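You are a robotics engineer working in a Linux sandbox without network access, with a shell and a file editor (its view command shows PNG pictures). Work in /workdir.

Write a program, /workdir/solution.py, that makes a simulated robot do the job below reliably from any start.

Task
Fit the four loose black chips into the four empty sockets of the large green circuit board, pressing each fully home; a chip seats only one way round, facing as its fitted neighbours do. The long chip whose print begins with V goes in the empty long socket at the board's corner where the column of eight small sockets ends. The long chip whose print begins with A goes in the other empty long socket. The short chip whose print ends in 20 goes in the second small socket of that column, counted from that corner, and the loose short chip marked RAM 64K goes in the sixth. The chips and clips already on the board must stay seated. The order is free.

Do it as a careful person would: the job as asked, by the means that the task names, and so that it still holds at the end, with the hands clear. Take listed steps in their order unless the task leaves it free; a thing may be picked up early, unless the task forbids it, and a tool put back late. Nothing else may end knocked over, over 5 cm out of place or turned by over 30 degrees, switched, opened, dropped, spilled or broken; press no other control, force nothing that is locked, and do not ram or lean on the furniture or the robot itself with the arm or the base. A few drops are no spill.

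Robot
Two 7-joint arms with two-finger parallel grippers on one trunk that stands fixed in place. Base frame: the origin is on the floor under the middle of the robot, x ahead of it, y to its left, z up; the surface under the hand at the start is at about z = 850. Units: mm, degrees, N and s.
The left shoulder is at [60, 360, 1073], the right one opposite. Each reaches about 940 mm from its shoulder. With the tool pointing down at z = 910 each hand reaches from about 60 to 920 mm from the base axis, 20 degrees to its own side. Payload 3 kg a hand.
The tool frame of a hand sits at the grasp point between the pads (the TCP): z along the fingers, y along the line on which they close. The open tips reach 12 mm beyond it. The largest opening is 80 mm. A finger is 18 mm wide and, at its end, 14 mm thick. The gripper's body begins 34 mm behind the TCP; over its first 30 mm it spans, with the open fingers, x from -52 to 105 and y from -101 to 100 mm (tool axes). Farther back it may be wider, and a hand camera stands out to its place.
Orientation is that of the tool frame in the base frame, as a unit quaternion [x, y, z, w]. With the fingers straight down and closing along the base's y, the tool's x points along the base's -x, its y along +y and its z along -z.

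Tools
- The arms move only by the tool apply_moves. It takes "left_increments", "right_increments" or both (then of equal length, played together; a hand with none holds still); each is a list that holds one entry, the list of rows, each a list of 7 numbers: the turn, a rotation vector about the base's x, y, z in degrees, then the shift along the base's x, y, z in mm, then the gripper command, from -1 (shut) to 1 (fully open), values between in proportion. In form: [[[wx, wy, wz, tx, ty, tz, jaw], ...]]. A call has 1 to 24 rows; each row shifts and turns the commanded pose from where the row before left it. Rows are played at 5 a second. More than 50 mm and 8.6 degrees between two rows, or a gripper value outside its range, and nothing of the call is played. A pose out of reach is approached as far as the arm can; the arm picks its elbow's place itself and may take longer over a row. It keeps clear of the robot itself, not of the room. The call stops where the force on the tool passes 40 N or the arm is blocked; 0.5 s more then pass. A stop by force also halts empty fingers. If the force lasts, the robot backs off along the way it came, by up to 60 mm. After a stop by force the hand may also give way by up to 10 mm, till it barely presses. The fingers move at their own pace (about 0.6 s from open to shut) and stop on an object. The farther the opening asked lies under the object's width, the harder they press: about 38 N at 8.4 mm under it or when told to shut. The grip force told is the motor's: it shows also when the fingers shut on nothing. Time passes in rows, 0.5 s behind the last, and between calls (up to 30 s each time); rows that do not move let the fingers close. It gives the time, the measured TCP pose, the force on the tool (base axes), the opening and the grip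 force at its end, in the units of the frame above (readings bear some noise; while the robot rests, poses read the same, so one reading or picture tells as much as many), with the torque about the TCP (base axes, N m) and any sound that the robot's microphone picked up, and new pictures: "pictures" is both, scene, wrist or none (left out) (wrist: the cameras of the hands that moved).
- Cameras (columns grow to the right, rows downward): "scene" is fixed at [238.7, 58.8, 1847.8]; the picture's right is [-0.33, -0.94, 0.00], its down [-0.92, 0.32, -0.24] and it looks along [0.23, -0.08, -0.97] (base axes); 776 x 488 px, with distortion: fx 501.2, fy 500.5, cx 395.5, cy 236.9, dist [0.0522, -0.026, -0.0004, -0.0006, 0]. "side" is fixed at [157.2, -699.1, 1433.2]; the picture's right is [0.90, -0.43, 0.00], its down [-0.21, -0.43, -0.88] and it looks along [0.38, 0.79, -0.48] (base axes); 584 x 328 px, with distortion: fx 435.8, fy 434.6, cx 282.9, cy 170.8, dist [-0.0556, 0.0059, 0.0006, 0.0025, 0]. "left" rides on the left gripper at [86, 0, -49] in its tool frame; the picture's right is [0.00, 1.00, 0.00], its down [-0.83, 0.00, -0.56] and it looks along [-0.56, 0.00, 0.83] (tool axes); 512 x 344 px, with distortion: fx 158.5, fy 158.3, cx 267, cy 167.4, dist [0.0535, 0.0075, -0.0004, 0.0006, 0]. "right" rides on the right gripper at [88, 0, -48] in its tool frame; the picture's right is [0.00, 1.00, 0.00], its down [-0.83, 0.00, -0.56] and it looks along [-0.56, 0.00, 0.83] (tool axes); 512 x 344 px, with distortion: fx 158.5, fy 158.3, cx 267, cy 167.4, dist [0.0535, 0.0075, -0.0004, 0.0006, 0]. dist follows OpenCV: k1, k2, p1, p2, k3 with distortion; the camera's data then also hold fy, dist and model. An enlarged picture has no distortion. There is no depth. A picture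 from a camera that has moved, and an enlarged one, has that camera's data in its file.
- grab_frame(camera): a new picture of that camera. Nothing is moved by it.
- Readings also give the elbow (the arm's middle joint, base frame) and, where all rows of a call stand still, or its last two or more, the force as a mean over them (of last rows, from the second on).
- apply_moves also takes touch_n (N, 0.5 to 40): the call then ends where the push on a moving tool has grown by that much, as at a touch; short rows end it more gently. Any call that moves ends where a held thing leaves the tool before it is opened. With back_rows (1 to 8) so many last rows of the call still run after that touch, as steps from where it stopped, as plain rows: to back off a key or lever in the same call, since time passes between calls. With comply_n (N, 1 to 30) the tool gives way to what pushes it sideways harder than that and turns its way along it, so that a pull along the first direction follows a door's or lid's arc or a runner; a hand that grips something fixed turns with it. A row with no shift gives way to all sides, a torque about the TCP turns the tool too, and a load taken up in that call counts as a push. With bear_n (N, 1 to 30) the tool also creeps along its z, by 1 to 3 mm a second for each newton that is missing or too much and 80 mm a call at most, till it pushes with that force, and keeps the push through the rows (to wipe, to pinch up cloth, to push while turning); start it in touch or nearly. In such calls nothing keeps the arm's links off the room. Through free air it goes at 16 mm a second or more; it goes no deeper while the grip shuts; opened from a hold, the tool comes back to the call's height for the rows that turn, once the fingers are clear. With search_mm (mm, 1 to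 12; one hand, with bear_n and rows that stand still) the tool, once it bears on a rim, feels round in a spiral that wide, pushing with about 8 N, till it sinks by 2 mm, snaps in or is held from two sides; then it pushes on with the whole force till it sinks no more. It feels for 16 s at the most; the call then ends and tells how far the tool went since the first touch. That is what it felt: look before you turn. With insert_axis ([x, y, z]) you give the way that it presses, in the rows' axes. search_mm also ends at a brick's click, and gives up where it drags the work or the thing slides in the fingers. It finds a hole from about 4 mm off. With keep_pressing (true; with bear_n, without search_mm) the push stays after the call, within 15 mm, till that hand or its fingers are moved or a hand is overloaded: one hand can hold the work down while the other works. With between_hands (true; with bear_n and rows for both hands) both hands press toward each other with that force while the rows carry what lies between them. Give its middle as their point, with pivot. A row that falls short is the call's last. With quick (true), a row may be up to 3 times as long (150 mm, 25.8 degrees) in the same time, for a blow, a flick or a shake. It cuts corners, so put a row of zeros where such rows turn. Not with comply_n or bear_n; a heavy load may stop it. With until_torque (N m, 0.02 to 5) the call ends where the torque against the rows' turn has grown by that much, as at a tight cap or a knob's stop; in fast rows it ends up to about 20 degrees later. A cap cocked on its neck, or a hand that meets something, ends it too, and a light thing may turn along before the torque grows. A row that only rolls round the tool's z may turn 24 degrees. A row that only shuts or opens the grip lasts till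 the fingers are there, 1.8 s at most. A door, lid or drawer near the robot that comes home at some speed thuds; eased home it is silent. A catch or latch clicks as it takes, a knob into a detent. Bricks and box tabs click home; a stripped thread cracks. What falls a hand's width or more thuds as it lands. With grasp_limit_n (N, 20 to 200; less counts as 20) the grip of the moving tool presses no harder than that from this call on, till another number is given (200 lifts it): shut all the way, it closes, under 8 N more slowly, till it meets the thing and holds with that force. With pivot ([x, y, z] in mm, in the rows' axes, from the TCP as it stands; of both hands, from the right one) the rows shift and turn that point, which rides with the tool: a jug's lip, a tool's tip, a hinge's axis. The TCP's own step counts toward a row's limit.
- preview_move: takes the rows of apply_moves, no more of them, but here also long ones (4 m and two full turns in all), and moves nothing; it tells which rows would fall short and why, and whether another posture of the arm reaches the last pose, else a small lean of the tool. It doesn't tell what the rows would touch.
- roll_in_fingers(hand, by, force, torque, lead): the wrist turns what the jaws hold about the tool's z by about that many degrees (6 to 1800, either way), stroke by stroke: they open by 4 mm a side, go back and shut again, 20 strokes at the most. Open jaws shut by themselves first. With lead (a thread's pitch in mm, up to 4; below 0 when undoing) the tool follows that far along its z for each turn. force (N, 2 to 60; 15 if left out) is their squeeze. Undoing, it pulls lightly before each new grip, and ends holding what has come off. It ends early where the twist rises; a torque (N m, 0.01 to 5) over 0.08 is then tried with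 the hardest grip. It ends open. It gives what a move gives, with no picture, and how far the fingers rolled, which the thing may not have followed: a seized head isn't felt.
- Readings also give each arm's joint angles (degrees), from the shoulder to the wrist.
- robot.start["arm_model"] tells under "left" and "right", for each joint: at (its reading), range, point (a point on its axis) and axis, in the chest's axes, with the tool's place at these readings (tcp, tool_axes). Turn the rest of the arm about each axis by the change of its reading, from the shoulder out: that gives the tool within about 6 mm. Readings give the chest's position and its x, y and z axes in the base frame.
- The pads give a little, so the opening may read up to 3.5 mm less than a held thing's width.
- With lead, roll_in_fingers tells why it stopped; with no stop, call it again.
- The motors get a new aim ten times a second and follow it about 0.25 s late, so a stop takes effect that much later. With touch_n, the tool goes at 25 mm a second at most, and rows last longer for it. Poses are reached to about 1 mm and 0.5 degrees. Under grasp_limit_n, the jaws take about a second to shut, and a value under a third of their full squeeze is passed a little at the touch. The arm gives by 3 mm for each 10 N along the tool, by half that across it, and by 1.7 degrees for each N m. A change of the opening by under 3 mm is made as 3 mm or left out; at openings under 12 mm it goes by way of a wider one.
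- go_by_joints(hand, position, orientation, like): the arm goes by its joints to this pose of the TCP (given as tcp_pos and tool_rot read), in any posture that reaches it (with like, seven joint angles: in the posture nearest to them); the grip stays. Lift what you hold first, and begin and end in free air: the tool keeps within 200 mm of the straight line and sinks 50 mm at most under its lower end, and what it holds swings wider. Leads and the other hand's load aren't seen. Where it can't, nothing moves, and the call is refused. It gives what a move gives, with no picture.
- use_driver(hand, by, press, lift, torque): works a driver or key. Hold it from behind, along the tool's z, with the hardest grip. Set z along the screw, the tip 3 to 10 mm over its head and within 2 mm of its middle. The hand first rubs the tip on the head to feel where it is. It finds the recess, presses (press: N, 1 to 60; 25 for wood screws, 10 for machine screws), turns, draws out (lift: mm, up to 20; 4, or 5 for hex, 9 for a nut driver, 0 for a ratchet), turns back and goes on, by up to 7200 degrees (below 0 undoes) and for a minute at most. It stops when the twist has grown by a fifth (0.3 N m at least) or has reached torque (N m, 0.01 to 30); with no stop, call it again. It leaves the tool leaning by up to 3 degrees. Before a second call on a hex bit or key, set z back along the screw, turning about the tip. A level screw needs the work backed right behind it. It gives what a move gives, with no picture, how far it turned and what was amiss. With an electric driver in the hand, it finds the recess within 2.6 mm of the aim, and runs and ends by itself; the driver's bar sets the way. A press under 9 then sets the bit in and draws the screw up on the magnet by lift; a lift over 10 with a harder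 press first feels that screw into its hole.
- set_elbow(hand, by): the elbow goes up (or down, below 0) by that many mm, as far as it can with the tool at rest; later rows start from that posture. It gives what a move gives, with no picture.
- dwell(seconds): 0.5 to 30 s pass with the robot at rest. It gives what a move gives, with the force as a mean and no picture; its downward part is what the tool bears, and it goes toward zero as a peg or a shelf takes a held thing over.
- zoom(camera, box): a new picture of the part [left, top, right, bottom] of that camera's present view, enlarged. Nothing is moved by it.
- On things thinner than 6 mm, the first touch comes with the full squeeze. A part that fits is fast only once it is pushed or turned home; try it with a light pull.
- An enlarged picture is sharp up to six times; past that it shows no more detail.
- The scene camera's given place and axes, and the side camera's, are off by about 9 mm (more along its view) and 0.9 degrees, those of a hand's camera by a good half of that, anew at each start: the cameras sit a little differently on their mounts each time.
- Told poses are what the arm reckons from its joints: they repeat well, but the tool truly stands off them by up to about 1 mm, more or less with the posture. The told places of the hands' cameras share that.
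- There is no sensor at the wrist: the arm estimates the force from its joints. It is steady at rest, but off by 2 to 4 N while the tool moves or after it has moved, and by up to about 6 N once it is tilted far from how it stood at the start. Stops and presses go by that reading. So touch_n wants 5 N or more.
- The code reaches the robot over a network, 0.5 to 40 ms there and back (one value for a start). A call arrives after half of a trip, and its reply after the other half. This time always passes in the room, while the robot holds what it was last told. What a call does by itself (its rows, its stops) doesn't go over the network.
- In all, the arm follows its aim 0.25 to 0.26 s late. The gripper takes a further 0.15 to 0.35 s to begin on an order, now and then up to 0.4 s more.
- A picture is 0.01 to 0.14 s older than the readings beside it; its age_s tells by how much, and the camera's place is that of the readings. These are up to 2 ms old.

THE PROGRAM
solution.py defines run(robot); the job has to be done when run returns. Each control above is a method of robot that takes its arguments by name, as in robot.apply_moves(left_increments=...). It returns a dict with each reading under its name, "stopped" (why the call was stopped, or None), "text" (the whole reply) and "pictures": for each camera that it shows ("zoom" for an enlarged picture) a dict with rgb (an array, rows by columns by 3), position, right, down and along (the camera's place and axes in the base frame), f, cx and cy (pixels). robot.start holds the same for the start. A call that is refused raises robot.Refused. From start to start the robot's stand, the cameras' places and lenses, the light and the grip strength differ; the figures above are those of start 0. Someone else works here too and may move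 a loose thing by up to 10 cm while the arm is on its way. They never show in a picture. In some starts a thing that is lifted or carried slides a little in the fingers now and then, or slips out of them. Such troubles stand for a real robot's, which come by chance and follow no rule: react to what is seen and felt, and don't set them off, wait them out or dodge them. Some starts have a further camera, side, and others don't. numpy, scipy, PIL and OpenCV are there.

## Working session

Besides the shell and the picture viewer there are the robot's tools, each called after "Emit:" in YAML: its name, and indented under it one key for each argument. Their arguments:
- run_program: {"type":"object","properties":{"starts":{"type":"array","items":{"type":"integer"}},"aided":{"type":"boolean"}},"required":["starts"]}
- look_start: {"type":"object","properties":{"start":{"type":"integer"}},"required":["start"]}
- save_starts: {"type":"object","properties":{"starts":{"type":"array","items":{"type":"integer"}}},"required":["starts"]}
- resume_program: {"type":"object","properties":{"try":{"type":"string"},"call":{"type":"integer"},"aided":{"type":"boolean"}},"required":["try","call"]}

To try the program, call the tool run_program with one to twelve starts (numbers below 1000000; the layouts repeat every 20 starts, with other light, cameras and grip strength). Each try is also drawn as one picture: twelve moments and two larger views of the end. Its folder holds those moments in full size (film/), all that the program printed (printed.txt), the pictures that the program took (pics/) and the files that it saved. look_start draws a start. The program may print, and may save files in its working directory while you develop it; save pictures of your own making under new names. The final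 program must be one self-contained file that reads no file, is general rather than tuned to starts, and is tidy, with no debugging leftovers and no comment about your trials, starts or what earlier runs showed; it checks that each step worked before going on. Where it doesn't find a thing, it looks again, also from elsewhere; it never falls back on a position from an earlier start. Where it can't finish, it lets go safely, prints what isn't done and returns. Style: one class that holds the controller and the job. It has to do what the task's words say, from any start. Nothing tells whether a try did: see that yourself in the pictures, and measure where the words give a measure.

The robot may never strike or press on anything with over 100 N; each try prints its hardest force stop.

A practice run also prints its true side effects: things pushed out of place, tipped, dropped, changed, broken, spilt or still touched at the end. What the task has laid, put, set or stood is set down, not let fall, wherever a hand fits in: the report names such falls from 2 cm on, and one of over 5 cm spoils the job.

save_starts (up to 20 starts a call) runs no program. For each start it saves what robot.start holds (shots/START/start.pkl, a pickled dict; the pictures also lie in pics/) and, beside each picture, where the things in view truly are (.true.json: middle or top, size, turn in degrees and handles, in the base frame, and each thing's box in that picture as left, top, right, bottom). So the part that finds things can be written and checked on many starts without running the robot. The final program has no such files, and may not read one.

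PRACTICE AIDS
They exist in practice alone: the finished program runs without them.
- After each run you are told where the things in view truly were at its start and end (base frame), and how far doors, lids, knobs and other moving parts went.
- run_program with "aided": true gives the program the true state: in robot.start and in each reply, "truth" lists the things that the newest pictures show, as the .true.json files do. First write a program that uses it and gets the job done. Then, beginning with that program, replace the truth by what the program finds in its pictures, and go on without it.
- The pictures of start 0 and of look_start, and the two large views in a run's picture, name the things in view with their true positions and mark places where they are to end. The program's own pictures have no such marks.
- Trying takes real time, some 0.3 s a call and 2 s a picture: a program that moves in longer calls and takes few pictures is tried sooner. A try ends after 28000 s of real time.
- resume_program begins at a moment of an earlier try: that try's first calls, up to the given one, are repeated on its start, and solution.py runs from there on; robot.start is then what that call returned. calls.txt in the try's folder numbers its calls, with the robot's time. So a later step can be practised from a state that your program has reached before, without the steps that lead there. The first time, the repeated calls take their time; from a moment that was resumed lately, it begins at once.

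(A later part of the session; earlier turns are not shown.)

Emit:
run_program:
  starts: [2,3,4,5,6,7,8,9,10,11]

```text
start 2: the program ran to its end; ended at 207 s after 152 calls; force stops 0; side effects: none; picture: runs/011_start2/film.png
truly, at the start (base frame, mm): circuit board middle [693.0, -116.0, 865.0], turned -90.0 degrees; block battery middle [670.0, 269.0, 888.0], turned -90.0 degrees; tester socket lever middle [585.0, 289.0, 901.0], turned to 0.0 degrees (shut 0.0, open 85.0); test key middle [592.0, 230.0, 878.0], slid to -0.0 (shut 0.0, open 2.0); memory chip tester middle [618.0, 260.0, 872.0], turned -90.0 degrees; eraser timer dial middle [724.0, 338.0, 884.0], turned to 0.0 degrees (shut 0.0, open 270.0); eraser start key middle [732.0, 384.0, 909.0], slid to -0.0 (shut 0.0, open 2.0); block battery middle [652.0, 336.0, 858.0], turned -6.0 degrees; colour trimmer middle [633.0, 44.0, 860.0], turned to 40.0 degrees (shut 0.0, open 240.0); U16 memory chip middle [654.0, 36.0, 861.0], turned -90.0 degrees; U14 memory chip middle [679.0, 36.0, 861.0], turned -90.0 degrees; U13 memory chip middle [692.0, 36.0, 861.0], turned -90.0 degrees; processor chip middle [622.0, -126.0, 861.0], turned -90.0 degrees; U12 memory chip middle [705.0, 36.0, 861.0], turned -90.0 degrees; jumper clip middle [811.0, 178.0, 855.0], turned -90.0 degrees; U10 memory chip middle [732.0, 36.0, 861.0], turned -90.0 degrees
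truly, at the end (base frame, mm): circuit board middle [695.0, -117.0, 865.0], turned -90.0 degrees; red test probe middle [534.0, -466.0, 856.0], turned -90.0 degrees; windowed chip middle [553.0, 378.0, 859.0], turned -92.0 degrees; red banana plug middle [566.0, -445.0, 855.0], turned 63.0 degrees; tester socket lever middle [585.0, 289.0, 901.0], turned to 0.0 degrees (shut 0.0, open 85.0); chip tray middle [572.0, 400.0, 854.0], turned -90.0 degrees; windowed chip middle [591.0, 378.0, 859.0], turned -87.0 degrees; black test probe middle [606.0, -466.0, 856.0], turned -90.0 degrees; flux brush middle [542.0, 600.0, 860.0], turned -86.0 degrees; black banana plug middle [638.0, -445.0, 855.0], turned 82.0 degrees; test key middle [592.0, 230.0, 878.0], slid to -0.0 (shut 0.0, open 2.0); block battery middle [652.0, 336.0, 858.0], turned -6.0 degrees; memory chip tester middle [618.0, 260.0, 872.0], turned -90.0 degrees; cartridge middle [659.0, 523.0, 860.0], turned -85.0 degrees; block battery middle [670.0, 269.0, 888.0], turned -90.0 degrees; eraser start key middle [732.0, 384.0, 909.0], slid to -0.0 (shut 0.0, open 2.0)
truly, parts that move: tester socket lever turns from 0 (shut) to 85 (open) degrees: 0 at the start, 0 to 0 on the way, 0 at the end; test key slides from 0 (shut) to 2 (open) mm: -0 at the start, -0 to -0 on the way, -0 at the end; eraser timer dial turns from 0 (shut) to 270 (open) degrees: 0 at the start, 0 to 0 on the way, 0 at the end; eraser start key slides from 0 (shut) to 2 (open) mm: -0 at the start, -0 to -0 on the way, -0 at the end; colour trimmer turns from 0 (shut) to 240 (open) degrees: 40 at the start, 40 to 40 on the way, 40 at the end; channel switch slides from 0 (shut) to 4 (open) mm: 0 at the start, 0 to 0 on the way, 0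 at the end; board power switch turns from 0 (shut) to 22 (open) degrees: -0 at the start, -0 to -0 on the way, -0 at the end

start 3: the program ran to its end; ended at 1591 s after 1307 calls; force stops 0; side effects: none; picture: runs/011_start3/film.png
truly, at the start (base frame, mm): circuit board middle [693.0, -66.0, 865.0], turned -90.0 degrees; tester socket lever middle [585.0, 339.0, 901.0], turned to 0.0 degrees (shut 0.0, open 85.0); test key middle [592.0, 280.0, 878.0], slid to -0.0 (shut 0.0, open 2.0); spare memory chip middle [470.0, 150.0, 853.0], turned -90.0 degrees; memory chip tester middle [618.0, 310.0, 872.0], turned -90.0 degrees; U11 memory chip middle [400.0, 110.0, 853.0], turned -90.0 degrees; block battery middle [670.0, 319.0, 888.0], turned -90.0 degrees; processor chip middle [622.0, -76.0, 861.0], turned -90.0 degrees; video chip middle [450.0, 50.0, 854.0], turned -90.0 degrees; windowed chip middle [553.0, 428.0, 859.0], turned -92.0 degrees; red crocodile clip middle [712.0, -8.0, 886.0], turned -90.0 degrees; colour trimmer middle [633.0, 94.0, 860.0], turned to 40.0 degrees (shut 0.0, open 240.0); windowed chip middle [591.0, 428.0, 859.0], turned -87.0 degrees; block battery middle [652.0, 386.0, 858.0], turned -6.0 degrees; U16 memory chip middle [654.0, 86.0, 861.0], turned -90.0 degrees; display chip middle [622.0, -13.0, 861.0], turned -90.0 degrees
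truly, at the end (base frame, mm): circuit board middle [694.0, -67.0, 865.0], turned -90.0 degrees; tester socket lever middle [585.0, 339.0, 901.0], turned to 0.0 degrees (shut 0.0, open 85.0); red test probe middle [534.0, -416.0, 856.0], turned -90.0 degrees; windowed chip middle [553.0, 428.0, 859.0], turned -92.0 degrees; red banana plug middle [566.0, -395.0, 855.0], turned 63.0 degrees; chip tray middle [572.0, 450.0, 854.0], turned -90.0 degrees; windowed chip middle [591.0, 428.0, 859.0], turned -87.0 degrees; black test probe middle [606.0, -416.0, 856.0], turned -90.0 degrees; test key middle [592.0, 280.0, 878.0], slid to -0.0 (shut 0.0, open 2.0); memory chip tester middle [618.0, 310.0, 872.0], turned -90.0 degrees; black banana plug middle [638.0, -395.0, 855.0], turned 82.0 degrees; block battery middle [652.0, 386.0, 858.0], turned -6.0 degrees; block battery middle [670.0, 319.0, 888.0], turned -90.0 degrees; flux brush middle [542.0, 650.0, 860.0], turned -86.0 degrees; battery cell middle [495.0, -650.0, 857.0], turned -82.0 degrees; brass wool tip cleaner middle [695.0, -422.0, 864.0], turned -90.0 degrees
truly, parts that move: tester socket lever turns from 0 (shut) to 85 (open) degrees: 0 at the start, 0 to 0 on the way, 0 at the end; test key slides from 0 (shut) to 2 (open) mm: -0 at the start, -0 to -0 on the way, -0 at the end; colour trimmer turns from 0 (shut) to 240 (open) degrees: 40 at the start, 40 to 40 on the way, 40 at the end; eraser timer dial turns from 0 (shut) to 270 (open) degrees: 0 at the start, 0 to 0 on the way, 0 at the end; eraser start key slides from 0 (shut) to 2 (open) mm: -0 at the start, -0 to -0 on the way, -0 at the end; channel switch slides from 0 (shut) to 4 (open) mm: 0 at the start, 0 to 0 on the way, 0 at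 the end; board power switch turns from 0 (shut) to 22 (open) degrees: -0 at the start, -0 to -0 on the way, -0 at the end; eraser drawer slides from 0 (shut) to 85 (open) mm: 0 at the start, 0 to 0 on the way, 0 at the end
Not done: the chip marked "A" is not seated in its socket.

start 4: the program ran to its end; ended at 252 s after 192 calls; force stops 0; side effects: none; picture: runs/011_start4/film.png
truly, at the start (base frame, mm): circuit board middle [643.0, -116.0, 865.0], turned -90.0 degrees; processor chip middle [572.0, -126.0, 861.0], turned -90.0 degrees; tester socket lever middle [535.0, 289.0, 901.0], turned to 0.0 degrees (shut 0.0, open 85.0); test key middle [542.0, 230.0, 878.0], slid to -0.0 (shut 0.0, open 2.0); black banana plug middle [588.0, -445.0, 855.0], turned 82.0 degrees; red banana plug middle [516.0, -445.0, 855.0], turned 63.0 degrees; black test probe middle [556.0, -466.0, 856.0], turned -90.0 degrees; block battery middle [620.0, 269.0, 888.0], turned -90.0 degrees; brass wool tip cleaner middle [645.0, -472.0, 864.0], turned -90.0 degrees; memory chip tester middle [568.0, 260.0, 872.0], turned -90.0 degrees; reading glasses middle [744.0, -395.0, 858.0], turned -102.0 degrees; display chip middle [572.0, -63.0, 861.0], turned -90.0 degrees; red test probe middle [484.0, -466.0, 856.0], turned -90.0 degrees; red crocodile clip middle [662.0, -58.0, 886.0], turned -90.0 degrees; silicone work mat middle [688.0, -112.0, 852.0], turned -91.0 degrees; spare memory chip middle [420.0, 100.0, 853.0], turned -90.0 degrees
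truly, at the end (base frame, mm): circuit board middle [644.0, -117.0, 865.0], turned -90.0 degrees; windowed chip middle [503.0, 378.0, 859.0], turned -92.0 degrees; red test probe middle [484.0, -466.0, 856.0], turned -90.0 degrees; tester socket lever middle [535.0, 289.0, 901.0], turned to 0.0 degrees (shut 0.0, open 85.0); red banana plug middle [516.0, -445.0, 855.0], turned 63.0 degrees; chip tray middle [522.0, 400.0, 854.0], turned -90.0 degrees; windowed chip middle [541.0, 378.0, 859.0], turned -87.0 degrees; black test probe middle [556.0, -466.0, 856.0], turned -90.0 degrees; black banana plug middle [588.0, -445.0, 855.0], turned 82.0 degrees; flux brush middle [492.0, 600.0, 860.0], turned -86.0 degrees; block battery middle [602.0, 336.0, 858.0], turned -6.0 degrees; eraser start key middle [682.0, 384.0, 909.0], slid to -0.0 (shut 0.0, open 2.0); cartridge middle [609.0, 523.0, 860.0], turned -85.0 degrees; test key middle [542.0, 230.0, 878.0], slid to -0.0 (shut 0.0, open 2.0); memory chip tester middle [568.0, 260.0, 872.0], turned -90.0 degrees; block battery middle [620.0, 269.0, 888.0], turned -90.0 degrees
truly, parts that move: tester socket lever turns from 0 (shut) to 85 (open) degrees: 0 at the start, 0 to 0 on the way, 0 at the end; test key slides from 0 (shut) to 2 (open) mm: -0 at the start, -0 to -0 on the way, -0 at the end; eraser start key slides from 0 (shut) to 2 (open) mm: -0 at the start, -0 to -0 on the way, -0 at the end; channel switch slides from 0 (shut) to 4 (open) mm: 0 at the start, 0 to 0 on the way, 0 at the end; colour trimmer turns from 0 (shut) to 240 (open) degrees: 40 at the start, 40 to 40 on the way, 40 at the end; board power switch turns from 0 (shut) to 22 (open) degrees: -0 at the start, -0 to -0 on the way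, -0 at the end

start 5: the program ran to its end; ended at 249 s after 189 calls; force stops 0; side effects: ram was pushed out of place; ram came off; picture: runs/011_start5/film.png
truly, at the start (base frame, mm): circuit board middle [693.0, -116.0, 865.0], turned -90.0 degrees; red banana plug middle [566.0, -445.0, 855.0], turned 63.0 degrees; processor chip middle [622.0, -126.0, 861.0], turned -90.0 degrees; red test probe middle [534.0, -466.0, 856.0], turned -90.0 degrees; block battery middle [670.0, 269.0, 888.0], turned -90.0 degrees; test key middle [592.0, 230.0, 878.0], slid to -0.0 (shut 0.0, open 2.0); sound chip middle [450.0, -100.0, 854.0], turned -90.0 degrees; black banana plug middle [638.0, -445.0, 855.0], turned 82.0 degrees; black test probe middle [606.0, -466.0, 856.0], turned -90.0 degrees; memory chip tester middle [618.0, 260.0, 872.0], turned -90.0 degrees; eraser timer dial middle [724.0, 338.0, 884.0], turned to 0.0 degrees (shut 0.0, open 270.0); eraser start key middle [732.0, 384.0, 909.0], slid to -0.0 (shut 0.0, open 2.0); display chip middle [622.0, -63.0, 861.0], turned -90.0 degrees; block battery middle [652.0, 336.0, 858.0], turned -6.0 degrees; brass wool tip cleaner middle [695.0, -472.0, 864.0], turned -90.0 degrees; windowed chip middle [591.0, 378.0, 859.0], turned -87.0 degrees
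truly, at the end (base frame, mm): circuit board middle [694.0, -116.0, 865.0], turned -90.0 degrees; red test probe middle [534.0, -466.0, 856.0], turned -90.0 degrees; windowed chip middle [553.0, 378.0, 859.0], turned -92.0 degrees; red banana plug middle [566.0, -445.0, 855.0], turned 63.0 degrees; tester socket lever middle [585.0, 289.0, 901.0], turned to 0.0 degrees (shut 0.0, open 85.0); chip tray middle [572.0, 400.0, 854.0], turned -90.0 degrees; windowed chip middle [591.0, 378.0, 859.0], turned -87.0 degrees; black test probe middle [606.0, -466.0, 856.0], turned -90.0 degrees; flux brush middle [542.0, 600.0, 860.0], turned -86.0 degrees; black banana plug middle [638.0, -445.0, 855.0], turned 82.0 degrees; test key middle [592.0, 230.0, 878.0], slid to -0.0 (shut 0.0, open 2.0); block battery middle [652.0, 336.0, 858.0], turned -6.0 degrees; memory chip tester middle [618.0, 260.0, 872.0], turned -90.0 degrees; cartridge middle [659.0, 523.0, 860.0], turned -85.0 degrees; block battery middle [670.0, 269.0, 888.0], turned -90.0 degrees; eraser start key middle [732.0, 384.0, 909.0], slid to -0.0 (shut 0.0, open 2.0)
truly, parts that move: test key slides from 0 (shut) to 2 (open) mm: -0 at the start, -0 to -0 on the way, -0 at the end; eraser timer dial turns from 0 (shut) to 270 (open) degrees: 0 at the start, 0 to 0 on the way, 0 at the end; eraser start key slides from 0 (shut) to 2 (open) mm: -0 at the start, -0 to -0 on the way, -0 at the end; tester socket lever turns from 0 (shut) to 85 (open) degrees: 0 at the start, 0 to 0 on the way, 0 at the end; channel switch slides from 0 (shut) to 4 (open) mm: 0 at the start, 0 to 0 on the way, 0 at the end; colour trimmer turns from 0 (shut) to 240 (open) degrees: 40 at the start, 40 to 40 on the way, 40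 at the end; board power switch turns from 0 (shut) to 22 (open) degrees: -0 at the start, -0 to -0 on the way, -0 at the end

start 6: the program ran to its end; ended at 206 s after 152 calls; force stops 0; side effects: none; picture: runs/011_start6/film.png
truly, at the start (base frame, mm): circuit board middle [693.0, -66.0, 865.0], turned -90.0 degrees; tester socket lever middle [585.0, 339.0, 901.0], turned to 0.0 degrees (shut 0.0, open 85.0); block battery middle [670.0, 319.0, 888.0], turned -90.0 degrees; test key middle [592.0, 280.0, 878.0], slid to -0.0 (shut 0.0, open 2.0); memory chip tester middle [618.0, 310.0, 872.0], turned -90.0 degrees; eraser start key middle [732.0, 434.0, 909.0], slid to -0.0 (shut 0.0, open 2.0); eraser timer dial middle [724.0, 388.0, 884.0], turned to 0.0 degrees (shut 0.0, open 270.0); block battery middle [652.0, 386.0, 858.0], turned -6.0 degrees; windowed chip middle [591.0, 428.0, 859.0], turned -87.0 degrees; processor chip middle [622.0, -76.0, 861.0], turned -90.0 degrees; windowed chip middle [553.0, 428.0, 859.0], turned -92.0 degrees; ultraviolet eraser middle [791.0, 434.0, 889.0], turned -90.0 degrees; chip tray middle [572.0, 450.0, 854.0], turned -90.0 degrees; eraser drawer middle [766.0, 460.0, 869.0], slid to 0.0 (shut 0.0, open 85.0); display chip middle [622.0, -13.0, 861.0], turned -90.0 degrees; red crocodile clip middle [712.0, -8.0, 886.0], turned -90.0 degrees
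truly, at the end (base frame, mm): circuit board middle [694.0, -66.0, 865.0], turned -90.0 degrees; tester socket lever middle [585.0, 339.0, 901.0], turned to 0.0 degrees (shut 0.0, open 85.0); red test probe middle [534.0, -416.0, 856.0], turned -90.0 degrees; windowed chip middle [553.0, 428.0, 859.0], turned -92.0 degrees; red banana plug middle [566.0, -395.0, 855.0], turned 63.0 degrees; chip tray middle [572.0, 450.0, 854.0], turned -90.0 degrees; windowed chip middle [591.0, 428.0, 859.0], turned -87.0 degrees; black test probe middle [606.0, -416.0, 856.0], turned -90.0 degrees; test key middle [592.0, 280.0, 878.0], slid to -0.0 (shut 0.0, open 2.0); memory chip tester middle [618.0, 310.0, 872.0], turned -90.0 degrees; black banana plug middle [638.0, -395.0, 855.0], turned 82.0 degrees; block battery middle [652.0, 386.0, 858.0], turned -6.0 degrees; block battery middle [670.0, 319.0, 888.0], turned -90.0 degrees; flux brush middle [542.0, 650.0, 860.0], turned -86.0 degrees; battery cell middle [495.0, -650.0, 857.0], turned -82.0 degrees; brass wool tip cleaner middle [695.0, -422.0, 864.0], turned -90.0 degrees
truly, parts that move: tester socket lever turns from 0 (shut) to 85 (open) degrees: 0 at the start, 0 to 0 on the way, 0 at the end; test key slides from 0 (shut) to 2 (open) mm: -0 at the start, -0 to -0 on the way, -0 at the end; eraser start key slides from 0 (shut) to 2 (open) mm: -0 at the start, -0 to -0 on the way, -0 at the end; eraser timer dial turns from 0 (shut) to 270 (open) degrees: 0 at the start, 0 to 0 on the way, 0 at the end; eraser drawer slides from 0 (shut) to 85 (open) mm: 0 at the start, 0 to 0 on the way, 0 at the end; channel switch slides from 0 (shut) to 4 (open) mm: 0 at the start, 0 to 0 on the way, 0 at the end; colour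 trimmer turns from 0 (shut) to 240 (open) degrees: 40 at the start, 40 to 40 on the way, 40 at the end; board power switch turns from 0 (shut) to 22 (open) degrees: -0 at the start, -0 to -0 on the way, -0 at the end

start 7: the program ran to its end; ended at 204 s after 152 calls; force stops 0; side effects: none; picture: runs/011_start7/film.png
truly, at the start (base frame, mm): circuit board middle [643.0, -116.0, 865.0], turned -90.0 degrees; block battery middle [620.0, 269.0, 888.0], turned -90.0 degrees; black banana plug middle [588.0, -445.0, 855.0], turned 82.0 degrees; red banana plug middle [516.0, -445.0, 855.0], turned 63.0 degrees; eraser start key middle [682.0, 384.0, 909.0], slid to -0.0 (shut 0.0, open 2.0); brass wool tip cleaner middle [645.0, -472.0, 864.0], turned -90.0 degrees; test key middle [542.0, 230.0, 878.0], slid to -0.0 (shut 0.0, open 2.0); processor chip middle [572.0, -126.0, 861.0], turned -90.0 degrees; black test probe middle [556.0, -466.0, 856.0], turned -90.0 degrees; eraser timer dial middle [674.0, 338.0, 884.0], turned to 0.0 degrees (shut 0.0, open 270.0); memory chip tester middle [568.0, 260.0, 872.0], turned -90.0 degrees; reading glasses middle [744.0, -395.0, 858.0], turned -102.0 degrees; block battery middle [602.0, 336.0, 858.0], turned -6.0 degrees; red test probe middle [484.0, -466.0, 856.0], turned -90.0 degrees; windowed chip middle [541.0, 378.0, 859.0], turned -87.0 degrees; ultraviolet eraser middle [741.0, 384.0, 889.0], turned -90.0 degrees
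truly, at the end (base frame, mm): circuit board middle [644.0, -117.0, 865.0], turned -90.0 degrees; windowed chip middle [503.0, 378.0, 859.0], turned -92.0 degrees; red test probe middle [484.0, -466.0, 856.0], turned -90.0 degrees; red banana plug middle [516.0, -445.0, 855.0], turned 63.0 degrees; chip tray middle [522.0, 400.0, 854.0], turned -90.0 degrees; windowed chip middle [541.0, 378.0, 859.0], turned -87.0 degrees; black test probe middle [556.0, -466.0, 856.0], turned -90.0 degrees; black banana plug middle [588.0, -445.0, 855.0], turned 82.0 degrees; flux brush middle [492.0, 600.0, 860.0], turned -86.0 degrees; block battery middle [602.0, 336.0, 858.0], turned -6.0 degrees; eraser start key middle [682.0, 384.0, 909.0], slid to -0.0 (shut 0.0, open 2.0); cartridge middle [609.0, 523.0, 860.0], turned -85.0 degrees; test key middle [542.0, 230.0, 878.0], slid to -0.0 (shut 0.0, open 2.0); memory chip tester middle [568.0, 260.0, 872.0], turned -90.0 degrees; block battery middle [620.0, 269.0, 888.0], turned -90.0 degrees; brass wool tip cleaner middle [645.0, -472.0, 864.0], turned -90.0 degrees
truly, parts that move: eraser start key slides from 0 (shut) to 2 (open) mm: -0 at the start, -0 to -0 on the way, -0 at the end; test key slides from 0 (shut) to 2 (open) mm: -0 at the start, -0 to -0 on the way, -0 at the end; eraser timer dial turns from 0 (shut) to 270 (open) degrees: 0 at the start, 0 to 0 on the way, 0 at the end; channel switch slides from 0 (shut) to 4 (open) mm: 0 at the start, 0 to 0 on the way, 0 at the end; colour trimmer turns from 0 (shut) to 240 (open) degrees: 40 at the start, 40 to 40 on the way, 40 at the end; board power switch turns from 0 (shut) to 22 (open) degrees: -0 at the start, -0 to -0 on the way, -0 at the end

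start 8: the program ran to its end; ended at 208 s after 150 calls; force stops 0; side effects: none; picture: runs/011_start8/film.png
truly, at the start (base frame, mm): circuit board middle [693.0, -116.0, 865.0], turned -90.0 degrees; test key middle [592.0, 230.0, 878.0], slid to -0.0 (shut 0.0, open 2.0); spare memory chip middle [470.0, 100.0, 853.0], turned -90.0 degrees; memory chip tester middle [618.0, 260.0, 872.0], turned -90.0 degrees; U11 memory chip middle [400.0, 60.0, 853.0], turned -90.0 degrees; colour trimmer middle [633.0, 44.0, 860.0], turned to 40.0 degrees (shut 0.0, open 240.0); block battery middle [670.0, 269.0, 888.0], turned -90.0 degrees; video chip middle [450.0, 0.0, 854.0], turned -90.0 degrees; processor chip middle [622.0, -126.0, 861.0], turned -90.0 degrees; U16 memory chip middle [654.0, 36.0, 861.0], turned -90.0 degrees; U14 memory chip middle [679.0, 36.0, 861.0], turned -90.0 degrees; display chip middle [622.0, -63.0, 861.0], turned -90.0 degrees; sound chip middle [450.0, -100.0, 854.0], turned -90.0 degrees; U13 memory chip middle [692.0, 36.0, 861.0], turned -90.0 degrees; U12 memory chip middle [705.0, 36.0, 861.0], turned -90.0 degrees; red crocodile clip middle [712.0, -58.0, 886.0], turned -90.0 degrees
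truly, at the end (base frame, mm): circuit board middle [694.0, -117.0, 865.0], turned -90.0 degrees; red test probe middle [534.0, -466.0, 856.0], turned -90.0 degrees; windowed chip middle [553.0, 378.0, 859.0], turned -92.0 degrees; red banana plug middle [566.0, -445.0, 855.0], turned 63.0 degrees; chip tray middle [572.0, 400.0, 854.0], turned -90.0 degrees; windowed chip middle [591.0, 378.0, 859.0], turned -87.0 degrees; black test probe middle [606.0, -466.0, 856.0], turned -90.0 degrees; flux brush middle [542.0, 600.0, 860.0], turned -86.0 degrees; black banana plug middle [638.0, -445.0, 855.0], turned 82.0 degrees; test key middle [592.0, 230.0, 878.0], slid to -0.0 (shut 0.0, open 2.0); block battery middle [652.0, 336.0, 858.0], turned -6.0 degrees; memory chip tester middle [618.0, 260.0, 872.0], turned -90.0 degrees; cartridge middle [659.0, 523.0, 860.0], turned -85.0 degrees; block battery middle [670.0, 269.0, 888.0], turned -90.0 degrees; eraser start key middle [732.0, 384.0, 909.0], slid to -0.0 (shut 0.0, open 2.0); brass wool tip cleaner middle [695.0, -472.0, 864.0], turned -90.0 degrees
truly, parts that move: test key slides from 0 (shut) to 2 (open) mm: -0 at the start, -0 to -0 on the way, -0 at the end; colour trimmer turns from 0 (shut) to 240 (open) degrees: 40 at the start, 40 to 40 on the way, 40 at the end; eraser start key slides from 0 (shut) to 2 (open) mm: -0 at the start, -0 to -0 on the way, -0 at the end; eraser timer dial turns from 0 (shut) to 270 (open) degrees: 0 at the start, 0 to 0 on the way, 0 at the end; tester socket lever turns from 0 (shut) to 85 (open) degrees: 0 at the start, 0 to 0 on the way, 0 at the end; channel switch slides from 0 (shut) to 4 (open) mm: 0 at the start, 0 to 0 on the way, 0 at the end; board power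 switch turns from 0 (shut) to 22 (open) degrees: -0 at the start, -0 to -0 on the way, -0 at the end

start 9: the program ran to its end; ended at 332 s after 249 calls; force stops 0; side effects: none; picture: runs/011_start9/film.png
truly, at the start (base frame, mm): circuit board middle [693.0, -66.0, 865.0], turned -90.0 degrees; tester socket lever middle [585.0, 339.0, 901.0], turned to 0.0 degrees (shut 0.0, open 85.0); test key middle [592.0, 280.0, 878.0], slid to -0.0 (shut 0.0, open 2.0); spare memory chip middle [470.0, 150.0, 853.0], turned -90.0 degrees; memory chip tester middle [618.0, 310.0, 872.0], turned -90.0 degrees; U11 memory chip middle [400.0, 110.0, 853.0], turned -90.0 degrees; windowed chip middle [553.0, 428.0, 859.0], turned -92.0 degrees; block battery middle [670.0, 319.0, 888.0], turned -90.0 degrees; windowed chip middle [591.0, 428.0, 859.0], turned -87.0 degrees; video chip middle [450.0, 50.0, 854.0], turned -90.0 degrees; chip tray middle [572.0, 450.0, 854.0], turned -90.0 degrees; block battery middle [652.0, 386.0, 858.0], turned -6.0 degrees; processor chip middle [622.0, -76.0, 861.0], turned -90.0 degrees; colour trimmer middle [633.0, 94.0, 860.0], turned to 40.0 degrees (shut 0.0, open 240.0); U16 memory chip middle [654.0, 86.0, 861.0], turned -90.0 degrees; display chip middle [622.0, -13.0, 861.0], turned -90.0 degrees
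truly, at the end (base frame, mm): circuit board middle [694.0, -66.0, 865.0], turned -90.0 degrees; tester socket lever middle [585.0, 339.0, 901.0], turned to 0.0 degrees (shut 0.0, open 85.0); red test probe middle [534.0, -416.0, 856.0], turned -90.0 degrees; windowed chip middle [553.0, 428.0, 859.0], turned -92.0 degrees; red banana plug middle [566.0, -395.0, 855.0], turned 63.0 degrees; chip tray middle [572.0, 450.0, 854.0], turned -90.0 degrees; windowed chip middle [591.0, 428.0, 859.0], turned -87.0 degrees; black test probe middle [606.0, -416.0, 856.0], turned -90.0 degrees; test key middle [592.0, 280.0, 878.0], slid to -0.0 (shut 0.0, open 2.0); black banana plug middle [638.0, -395.0, 855.0], turned 82.0 degrees; memory chip tester middle [618.0, 310.0, 872.0], turned -90.0 degrees; block battery middle [652.0, 386.0, 858.0], turned -6.0 degrees; block battery middle [670.0, 319.0, 888.0], turned -90.0 degrees; flux brush middle [542.0, 650.0, 860.0], turned -86.0 degrees; battery cell middle [495.0, -650.0, 857.0], turned -82.0 degrees; brass wool tip cleaner middle [695.0, -422.0, 864.0], turned -90.0 degrees
truly, parts that move: tester socket lever turns from 0 (shut) to 85 (open) degrees: 0 at the start, 0 to 0 on the way, 0 at the end; test key slides from 0 (shut) to 2 (open) mm: -0 at the start, -0 to -0 on the way, -0 at the end; colour trimmer turns from 0 (shut) to 240 (open) degrees: 40 at the start, 40 to 40 on the way, 40 at the end; eraser timer dial turns from 0 (shut) to 270 (open) degrees: 0 at the start, 0 to 0 on the way, 0 at the end; eraser start key slides from 0 (shut) to 2 (open) mm: -0 at the start, -0 to -0 on the way, -0 at the end; channel switch slides from 0 (shut) to 4 (open) mm: 0 at the start, 0 to 0 on the way, 0 at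 the end; board power switch turns from 0 (shut) to 22 (open) degrees: -0 at the start, -0 to -0 on the way, -0 at the end
Not done: the chip marked "20" is not seated in its socket.

start 10: the program ran to its end; ended at 269 s after 203 calls; force stops 0; side effects: none; picture: runs/011_start10/film.png
truly, at the start (base frame, mm): circuit board middle [643.0, -116.0, 865.0], turned -90.0 degrees; block battery middle [620.0, 269.0, 888.0], turned -90.0 degrees; tester socket lever middle [535.0, 289.0, 901.0], turned to 0.0 degrees (shut 0.0, open 85.0); test key middle [542.0, 230.0, 878.0], slid to -0.0 (shut 0.0, open 2.0); eraser start key middle [682.0, 384.0, 909.0], slid to -0.0 (shut 0.0, open 2.0); eraser timer dial middle [674.0, 338.0, 884.0], turned to 0.0 degrees (shut 0.0, open 270.0); memory chip tester middle [568.0, 260.0, 872.0], turned -90.0 degrees; block battery middle [602.0, 336.0, 858.0], turned -6.0 degrees; processor chip middle [572.0, -126.0, 861.0], turned -90.0 degrees; ultraviolet eraser middle [741.0, 384.0, 889.0], turned -90.0 degrees; red crocodile clip middle [662.0, -58.0, 886.0], turned -90.0 degrees; jumper clip middle [761.0, 178.0, 855.0], turned -90.0 degrees; windowed chip middle [541.0, 378.0, 859.0], turned -87.0 degrees; silicone work mat middle [688.0, -112.0, 852.0], turned -91.0 degrees; reading glasses middle [744.0, -395.0, 858.0], turned -102.0 degrees; black crocodile clip middle [748.0, -116.0, 864.0], turned -90.0 degrees
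truly, at the end (base frame, mm): circuit board middle [644.0, -117.0, 865.0], turned -90.0 degrees; windowed chip middle [503.0, 378.0, 859.0], turned -92.0 degrees; red test probe middle [484.0, -466.0, 856.0], turned -90.0 degrees; tester socket lever middle [535.0, 289.0, 901.0], turned to 0.0 degrees (shut 0.0, open 85.0); red banana plug middle [516.0, -445.0, 855.0], turned 63.0 degrees; chip tray middle [522.0, 400.0, 854.0], turned -90.0 degrees; windowed chip middle [541.0, 378.0, 859.0], turned -87.0 degrees; black test probe middle [556.0, -466.0, 856.0], turned -90.0 degrees; black banana plug middle [588.0, -445.0, 855.0], turned 82.0 degrees; flux brush middle [492.0, 600.0, 860.0], turned -86.0 degrees; block battery middle [602.0, 336.0, 858.0], turned -6.0 degrees; eraser start key middle [682.0, 384.0, 909.0], slid to -0.0 (shut 0.0, open 2.0); cartridge middle [609.0, 523.0, 860.0], turned -85.0 degrees; test key middle [542.0, 230.0, 878.0], slid to -0.0 (shut 0.0, open 2.0); memory chip tester middle [568.0, 260.0, 872.0], turned -90.0 degrees; brass wool tip cleaner middle [645.0, -472.0, 864.0], turned -90.0 degrees
truly, parts that move: tester socket lever turns from 0 (shut) to 85 (open) degrees: 0 at the start, 0 to 0 on the way, 0 at the end; test key slides from 0 (shut) to 2 (open) mm: -0 at the start, -0 to -0 on the way, -0 at the end; eraser start key slides from 0 (shut) to 2 (open) mm: -0 at the start, -0 to -0 on the way, -0 at the end; eraser timer dial turns from 0 (shut) to 270 (open) degrees: 0 at the start, 0 to 0 on the way, 0 at the end; channel switch slides from 0 (shut) to 4 (open) mm: 0 at the start, 0 to 0 on the way, 0 at the end; colour trimmer turns from 0 (shut) to 240 (open) degrees: 40 at the start, 40 to 40 on the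 way, 40 at the end; board power switch turns from 0 (shut) to 22 (open) degrees: -0 at the start, -0 to -0 on the way, -0 at the end

start 11: the program ran to its end; ended at 205 s after 150 calls; force stops 0; side effects: none; picture: runs/011_start11/film.png
truly, at the start (base frame, mm): circuit board middle [693.0, -116.0, 865.0], turned -90.0 degrees; tester socket lever middle [585.0, 289.0, 901.0], turned to 0.0 degrees (shut 0.0, open 85.0); test key middle [592.0, 230.0, 878.0], slid to -0.0 (shut 0.0, open 2.0); block battery middle [670.0, 269.0, 888.0], turned -90.0 degrees; memory chip tester middle [618.0, 260.0, 872.0], turned -90.0 degrees; block battery middle [652.0, 336.0, 858.0], turned -6.0 degrees; eraser timer dial middle [724.0, 338.0, 884.0], turned to 0.0 degrees (shut 0.0, open 270.0); eraser start key middle [732.0, 384.0, 909.0], slid to -0.0 (shut 0.0, open 2.0); windowed chip middle [591.0, 378.0, 859.0], turned -87.0 degrees; windowed chip middle [553.0, 378.0, 859.0], turned -92.0 degrees; processor chip middle [622.0, -126.0, 861.0], turned -90.0 degrees; chip tray middle [572.0, 400.0, 854.0], turned -90.0 degrees; colour trimmer middle [633.0, 44.0, 860.0], turned to 40.0 degrees (shut 0.0, open 240.0); ultraviolet eraser middle [791.0, 384.0, 889.0], turned -90.0 degrees; spare memory chip middle [470.0, 100.0, 853.0], turned -90.0 degrees; U16 memory chip middle [654.0, 36.0, 861.0], turned -90.0 degrees
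truly, at the end (base frame, mm): circuit board middle [695.0, -117.0, 865.0], turned -90.0 degrees; red test probe middle [534.0, -466.0, 856.0], turned -90.0 degrees; windowed chip middle [553.0, 378.0, 859.0], turned -92.0 degrees; red banana plug middle [566.0, -445.0, 855.0], turned 63.0 degrees; tester socket lever middle [585.0, 289.0, 901.0], turned to 0.0 degrees (shut 0.0, open 85.0); chip tray middle [572.0, 400.0, 854.0], turned -90.0 degrees; windowed chip middle [591.0, 378.0, 859.0], turned -87.0 degrees; black test probe middle [606.0, -466.0, 856.0], turned -90.0 degrees; flux brush middle [542.0, 600.0, 860.0], turned -86.0 degrees; black banana plug middle [638.0, -445.0, 855.0], turned 82.0 degrees; test key middle [592.0, 230.0, 878.0], slid to -0.0 (shut 0.0, open 2.0); block battery middle [652.0, 336.0, 858.0], turned -6.0 degrees; memory chip tester middle [618.0, 260.0, 872.0], turned -90.0 degrees; cartridge middle [659.0, 523.0, 860.0], turned -85.0 degrees; block battery middle [670.0, 269.0, 888.0], turned -90.0 degrees; eraser start key middle [732.0, 384.0, 909.0], slid to -0.0 (shut 0.0, open 2.0)
truly, parts that move: tester socket lever turns from 0 (shut) to 85 (open) degrees: 0 at the start, 0 to 0 on the way, 0 at the end; test key slides from 0 (shut) to 2 (open) mm: -0 at the start, -0 to -0 on the way, -0 at the end; eraser timer dial turns from 0 (shut) to 270 (open) degrees: 0 at the start, 0 to 0 on the way, 0 at the end; eraser start key slides from 0 (shut) to 2 (open) mm: -0 at the start, -0 to -0 on the way, -0 at the end; colour trimmer turns from 0 (shut) to 240 (open) degrees: 40 at the start, 40 to 40 on the way, 40 at the end; channel switch slides from 0 (shut) to 4 (open) mm: 0 at the start, 0 to 0 on the way, 0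 at the end; board power switch turns from 0 (shut) to 22 (open) degrees: -0 at the start, -0 to -0 on the way, -0 at the end
```

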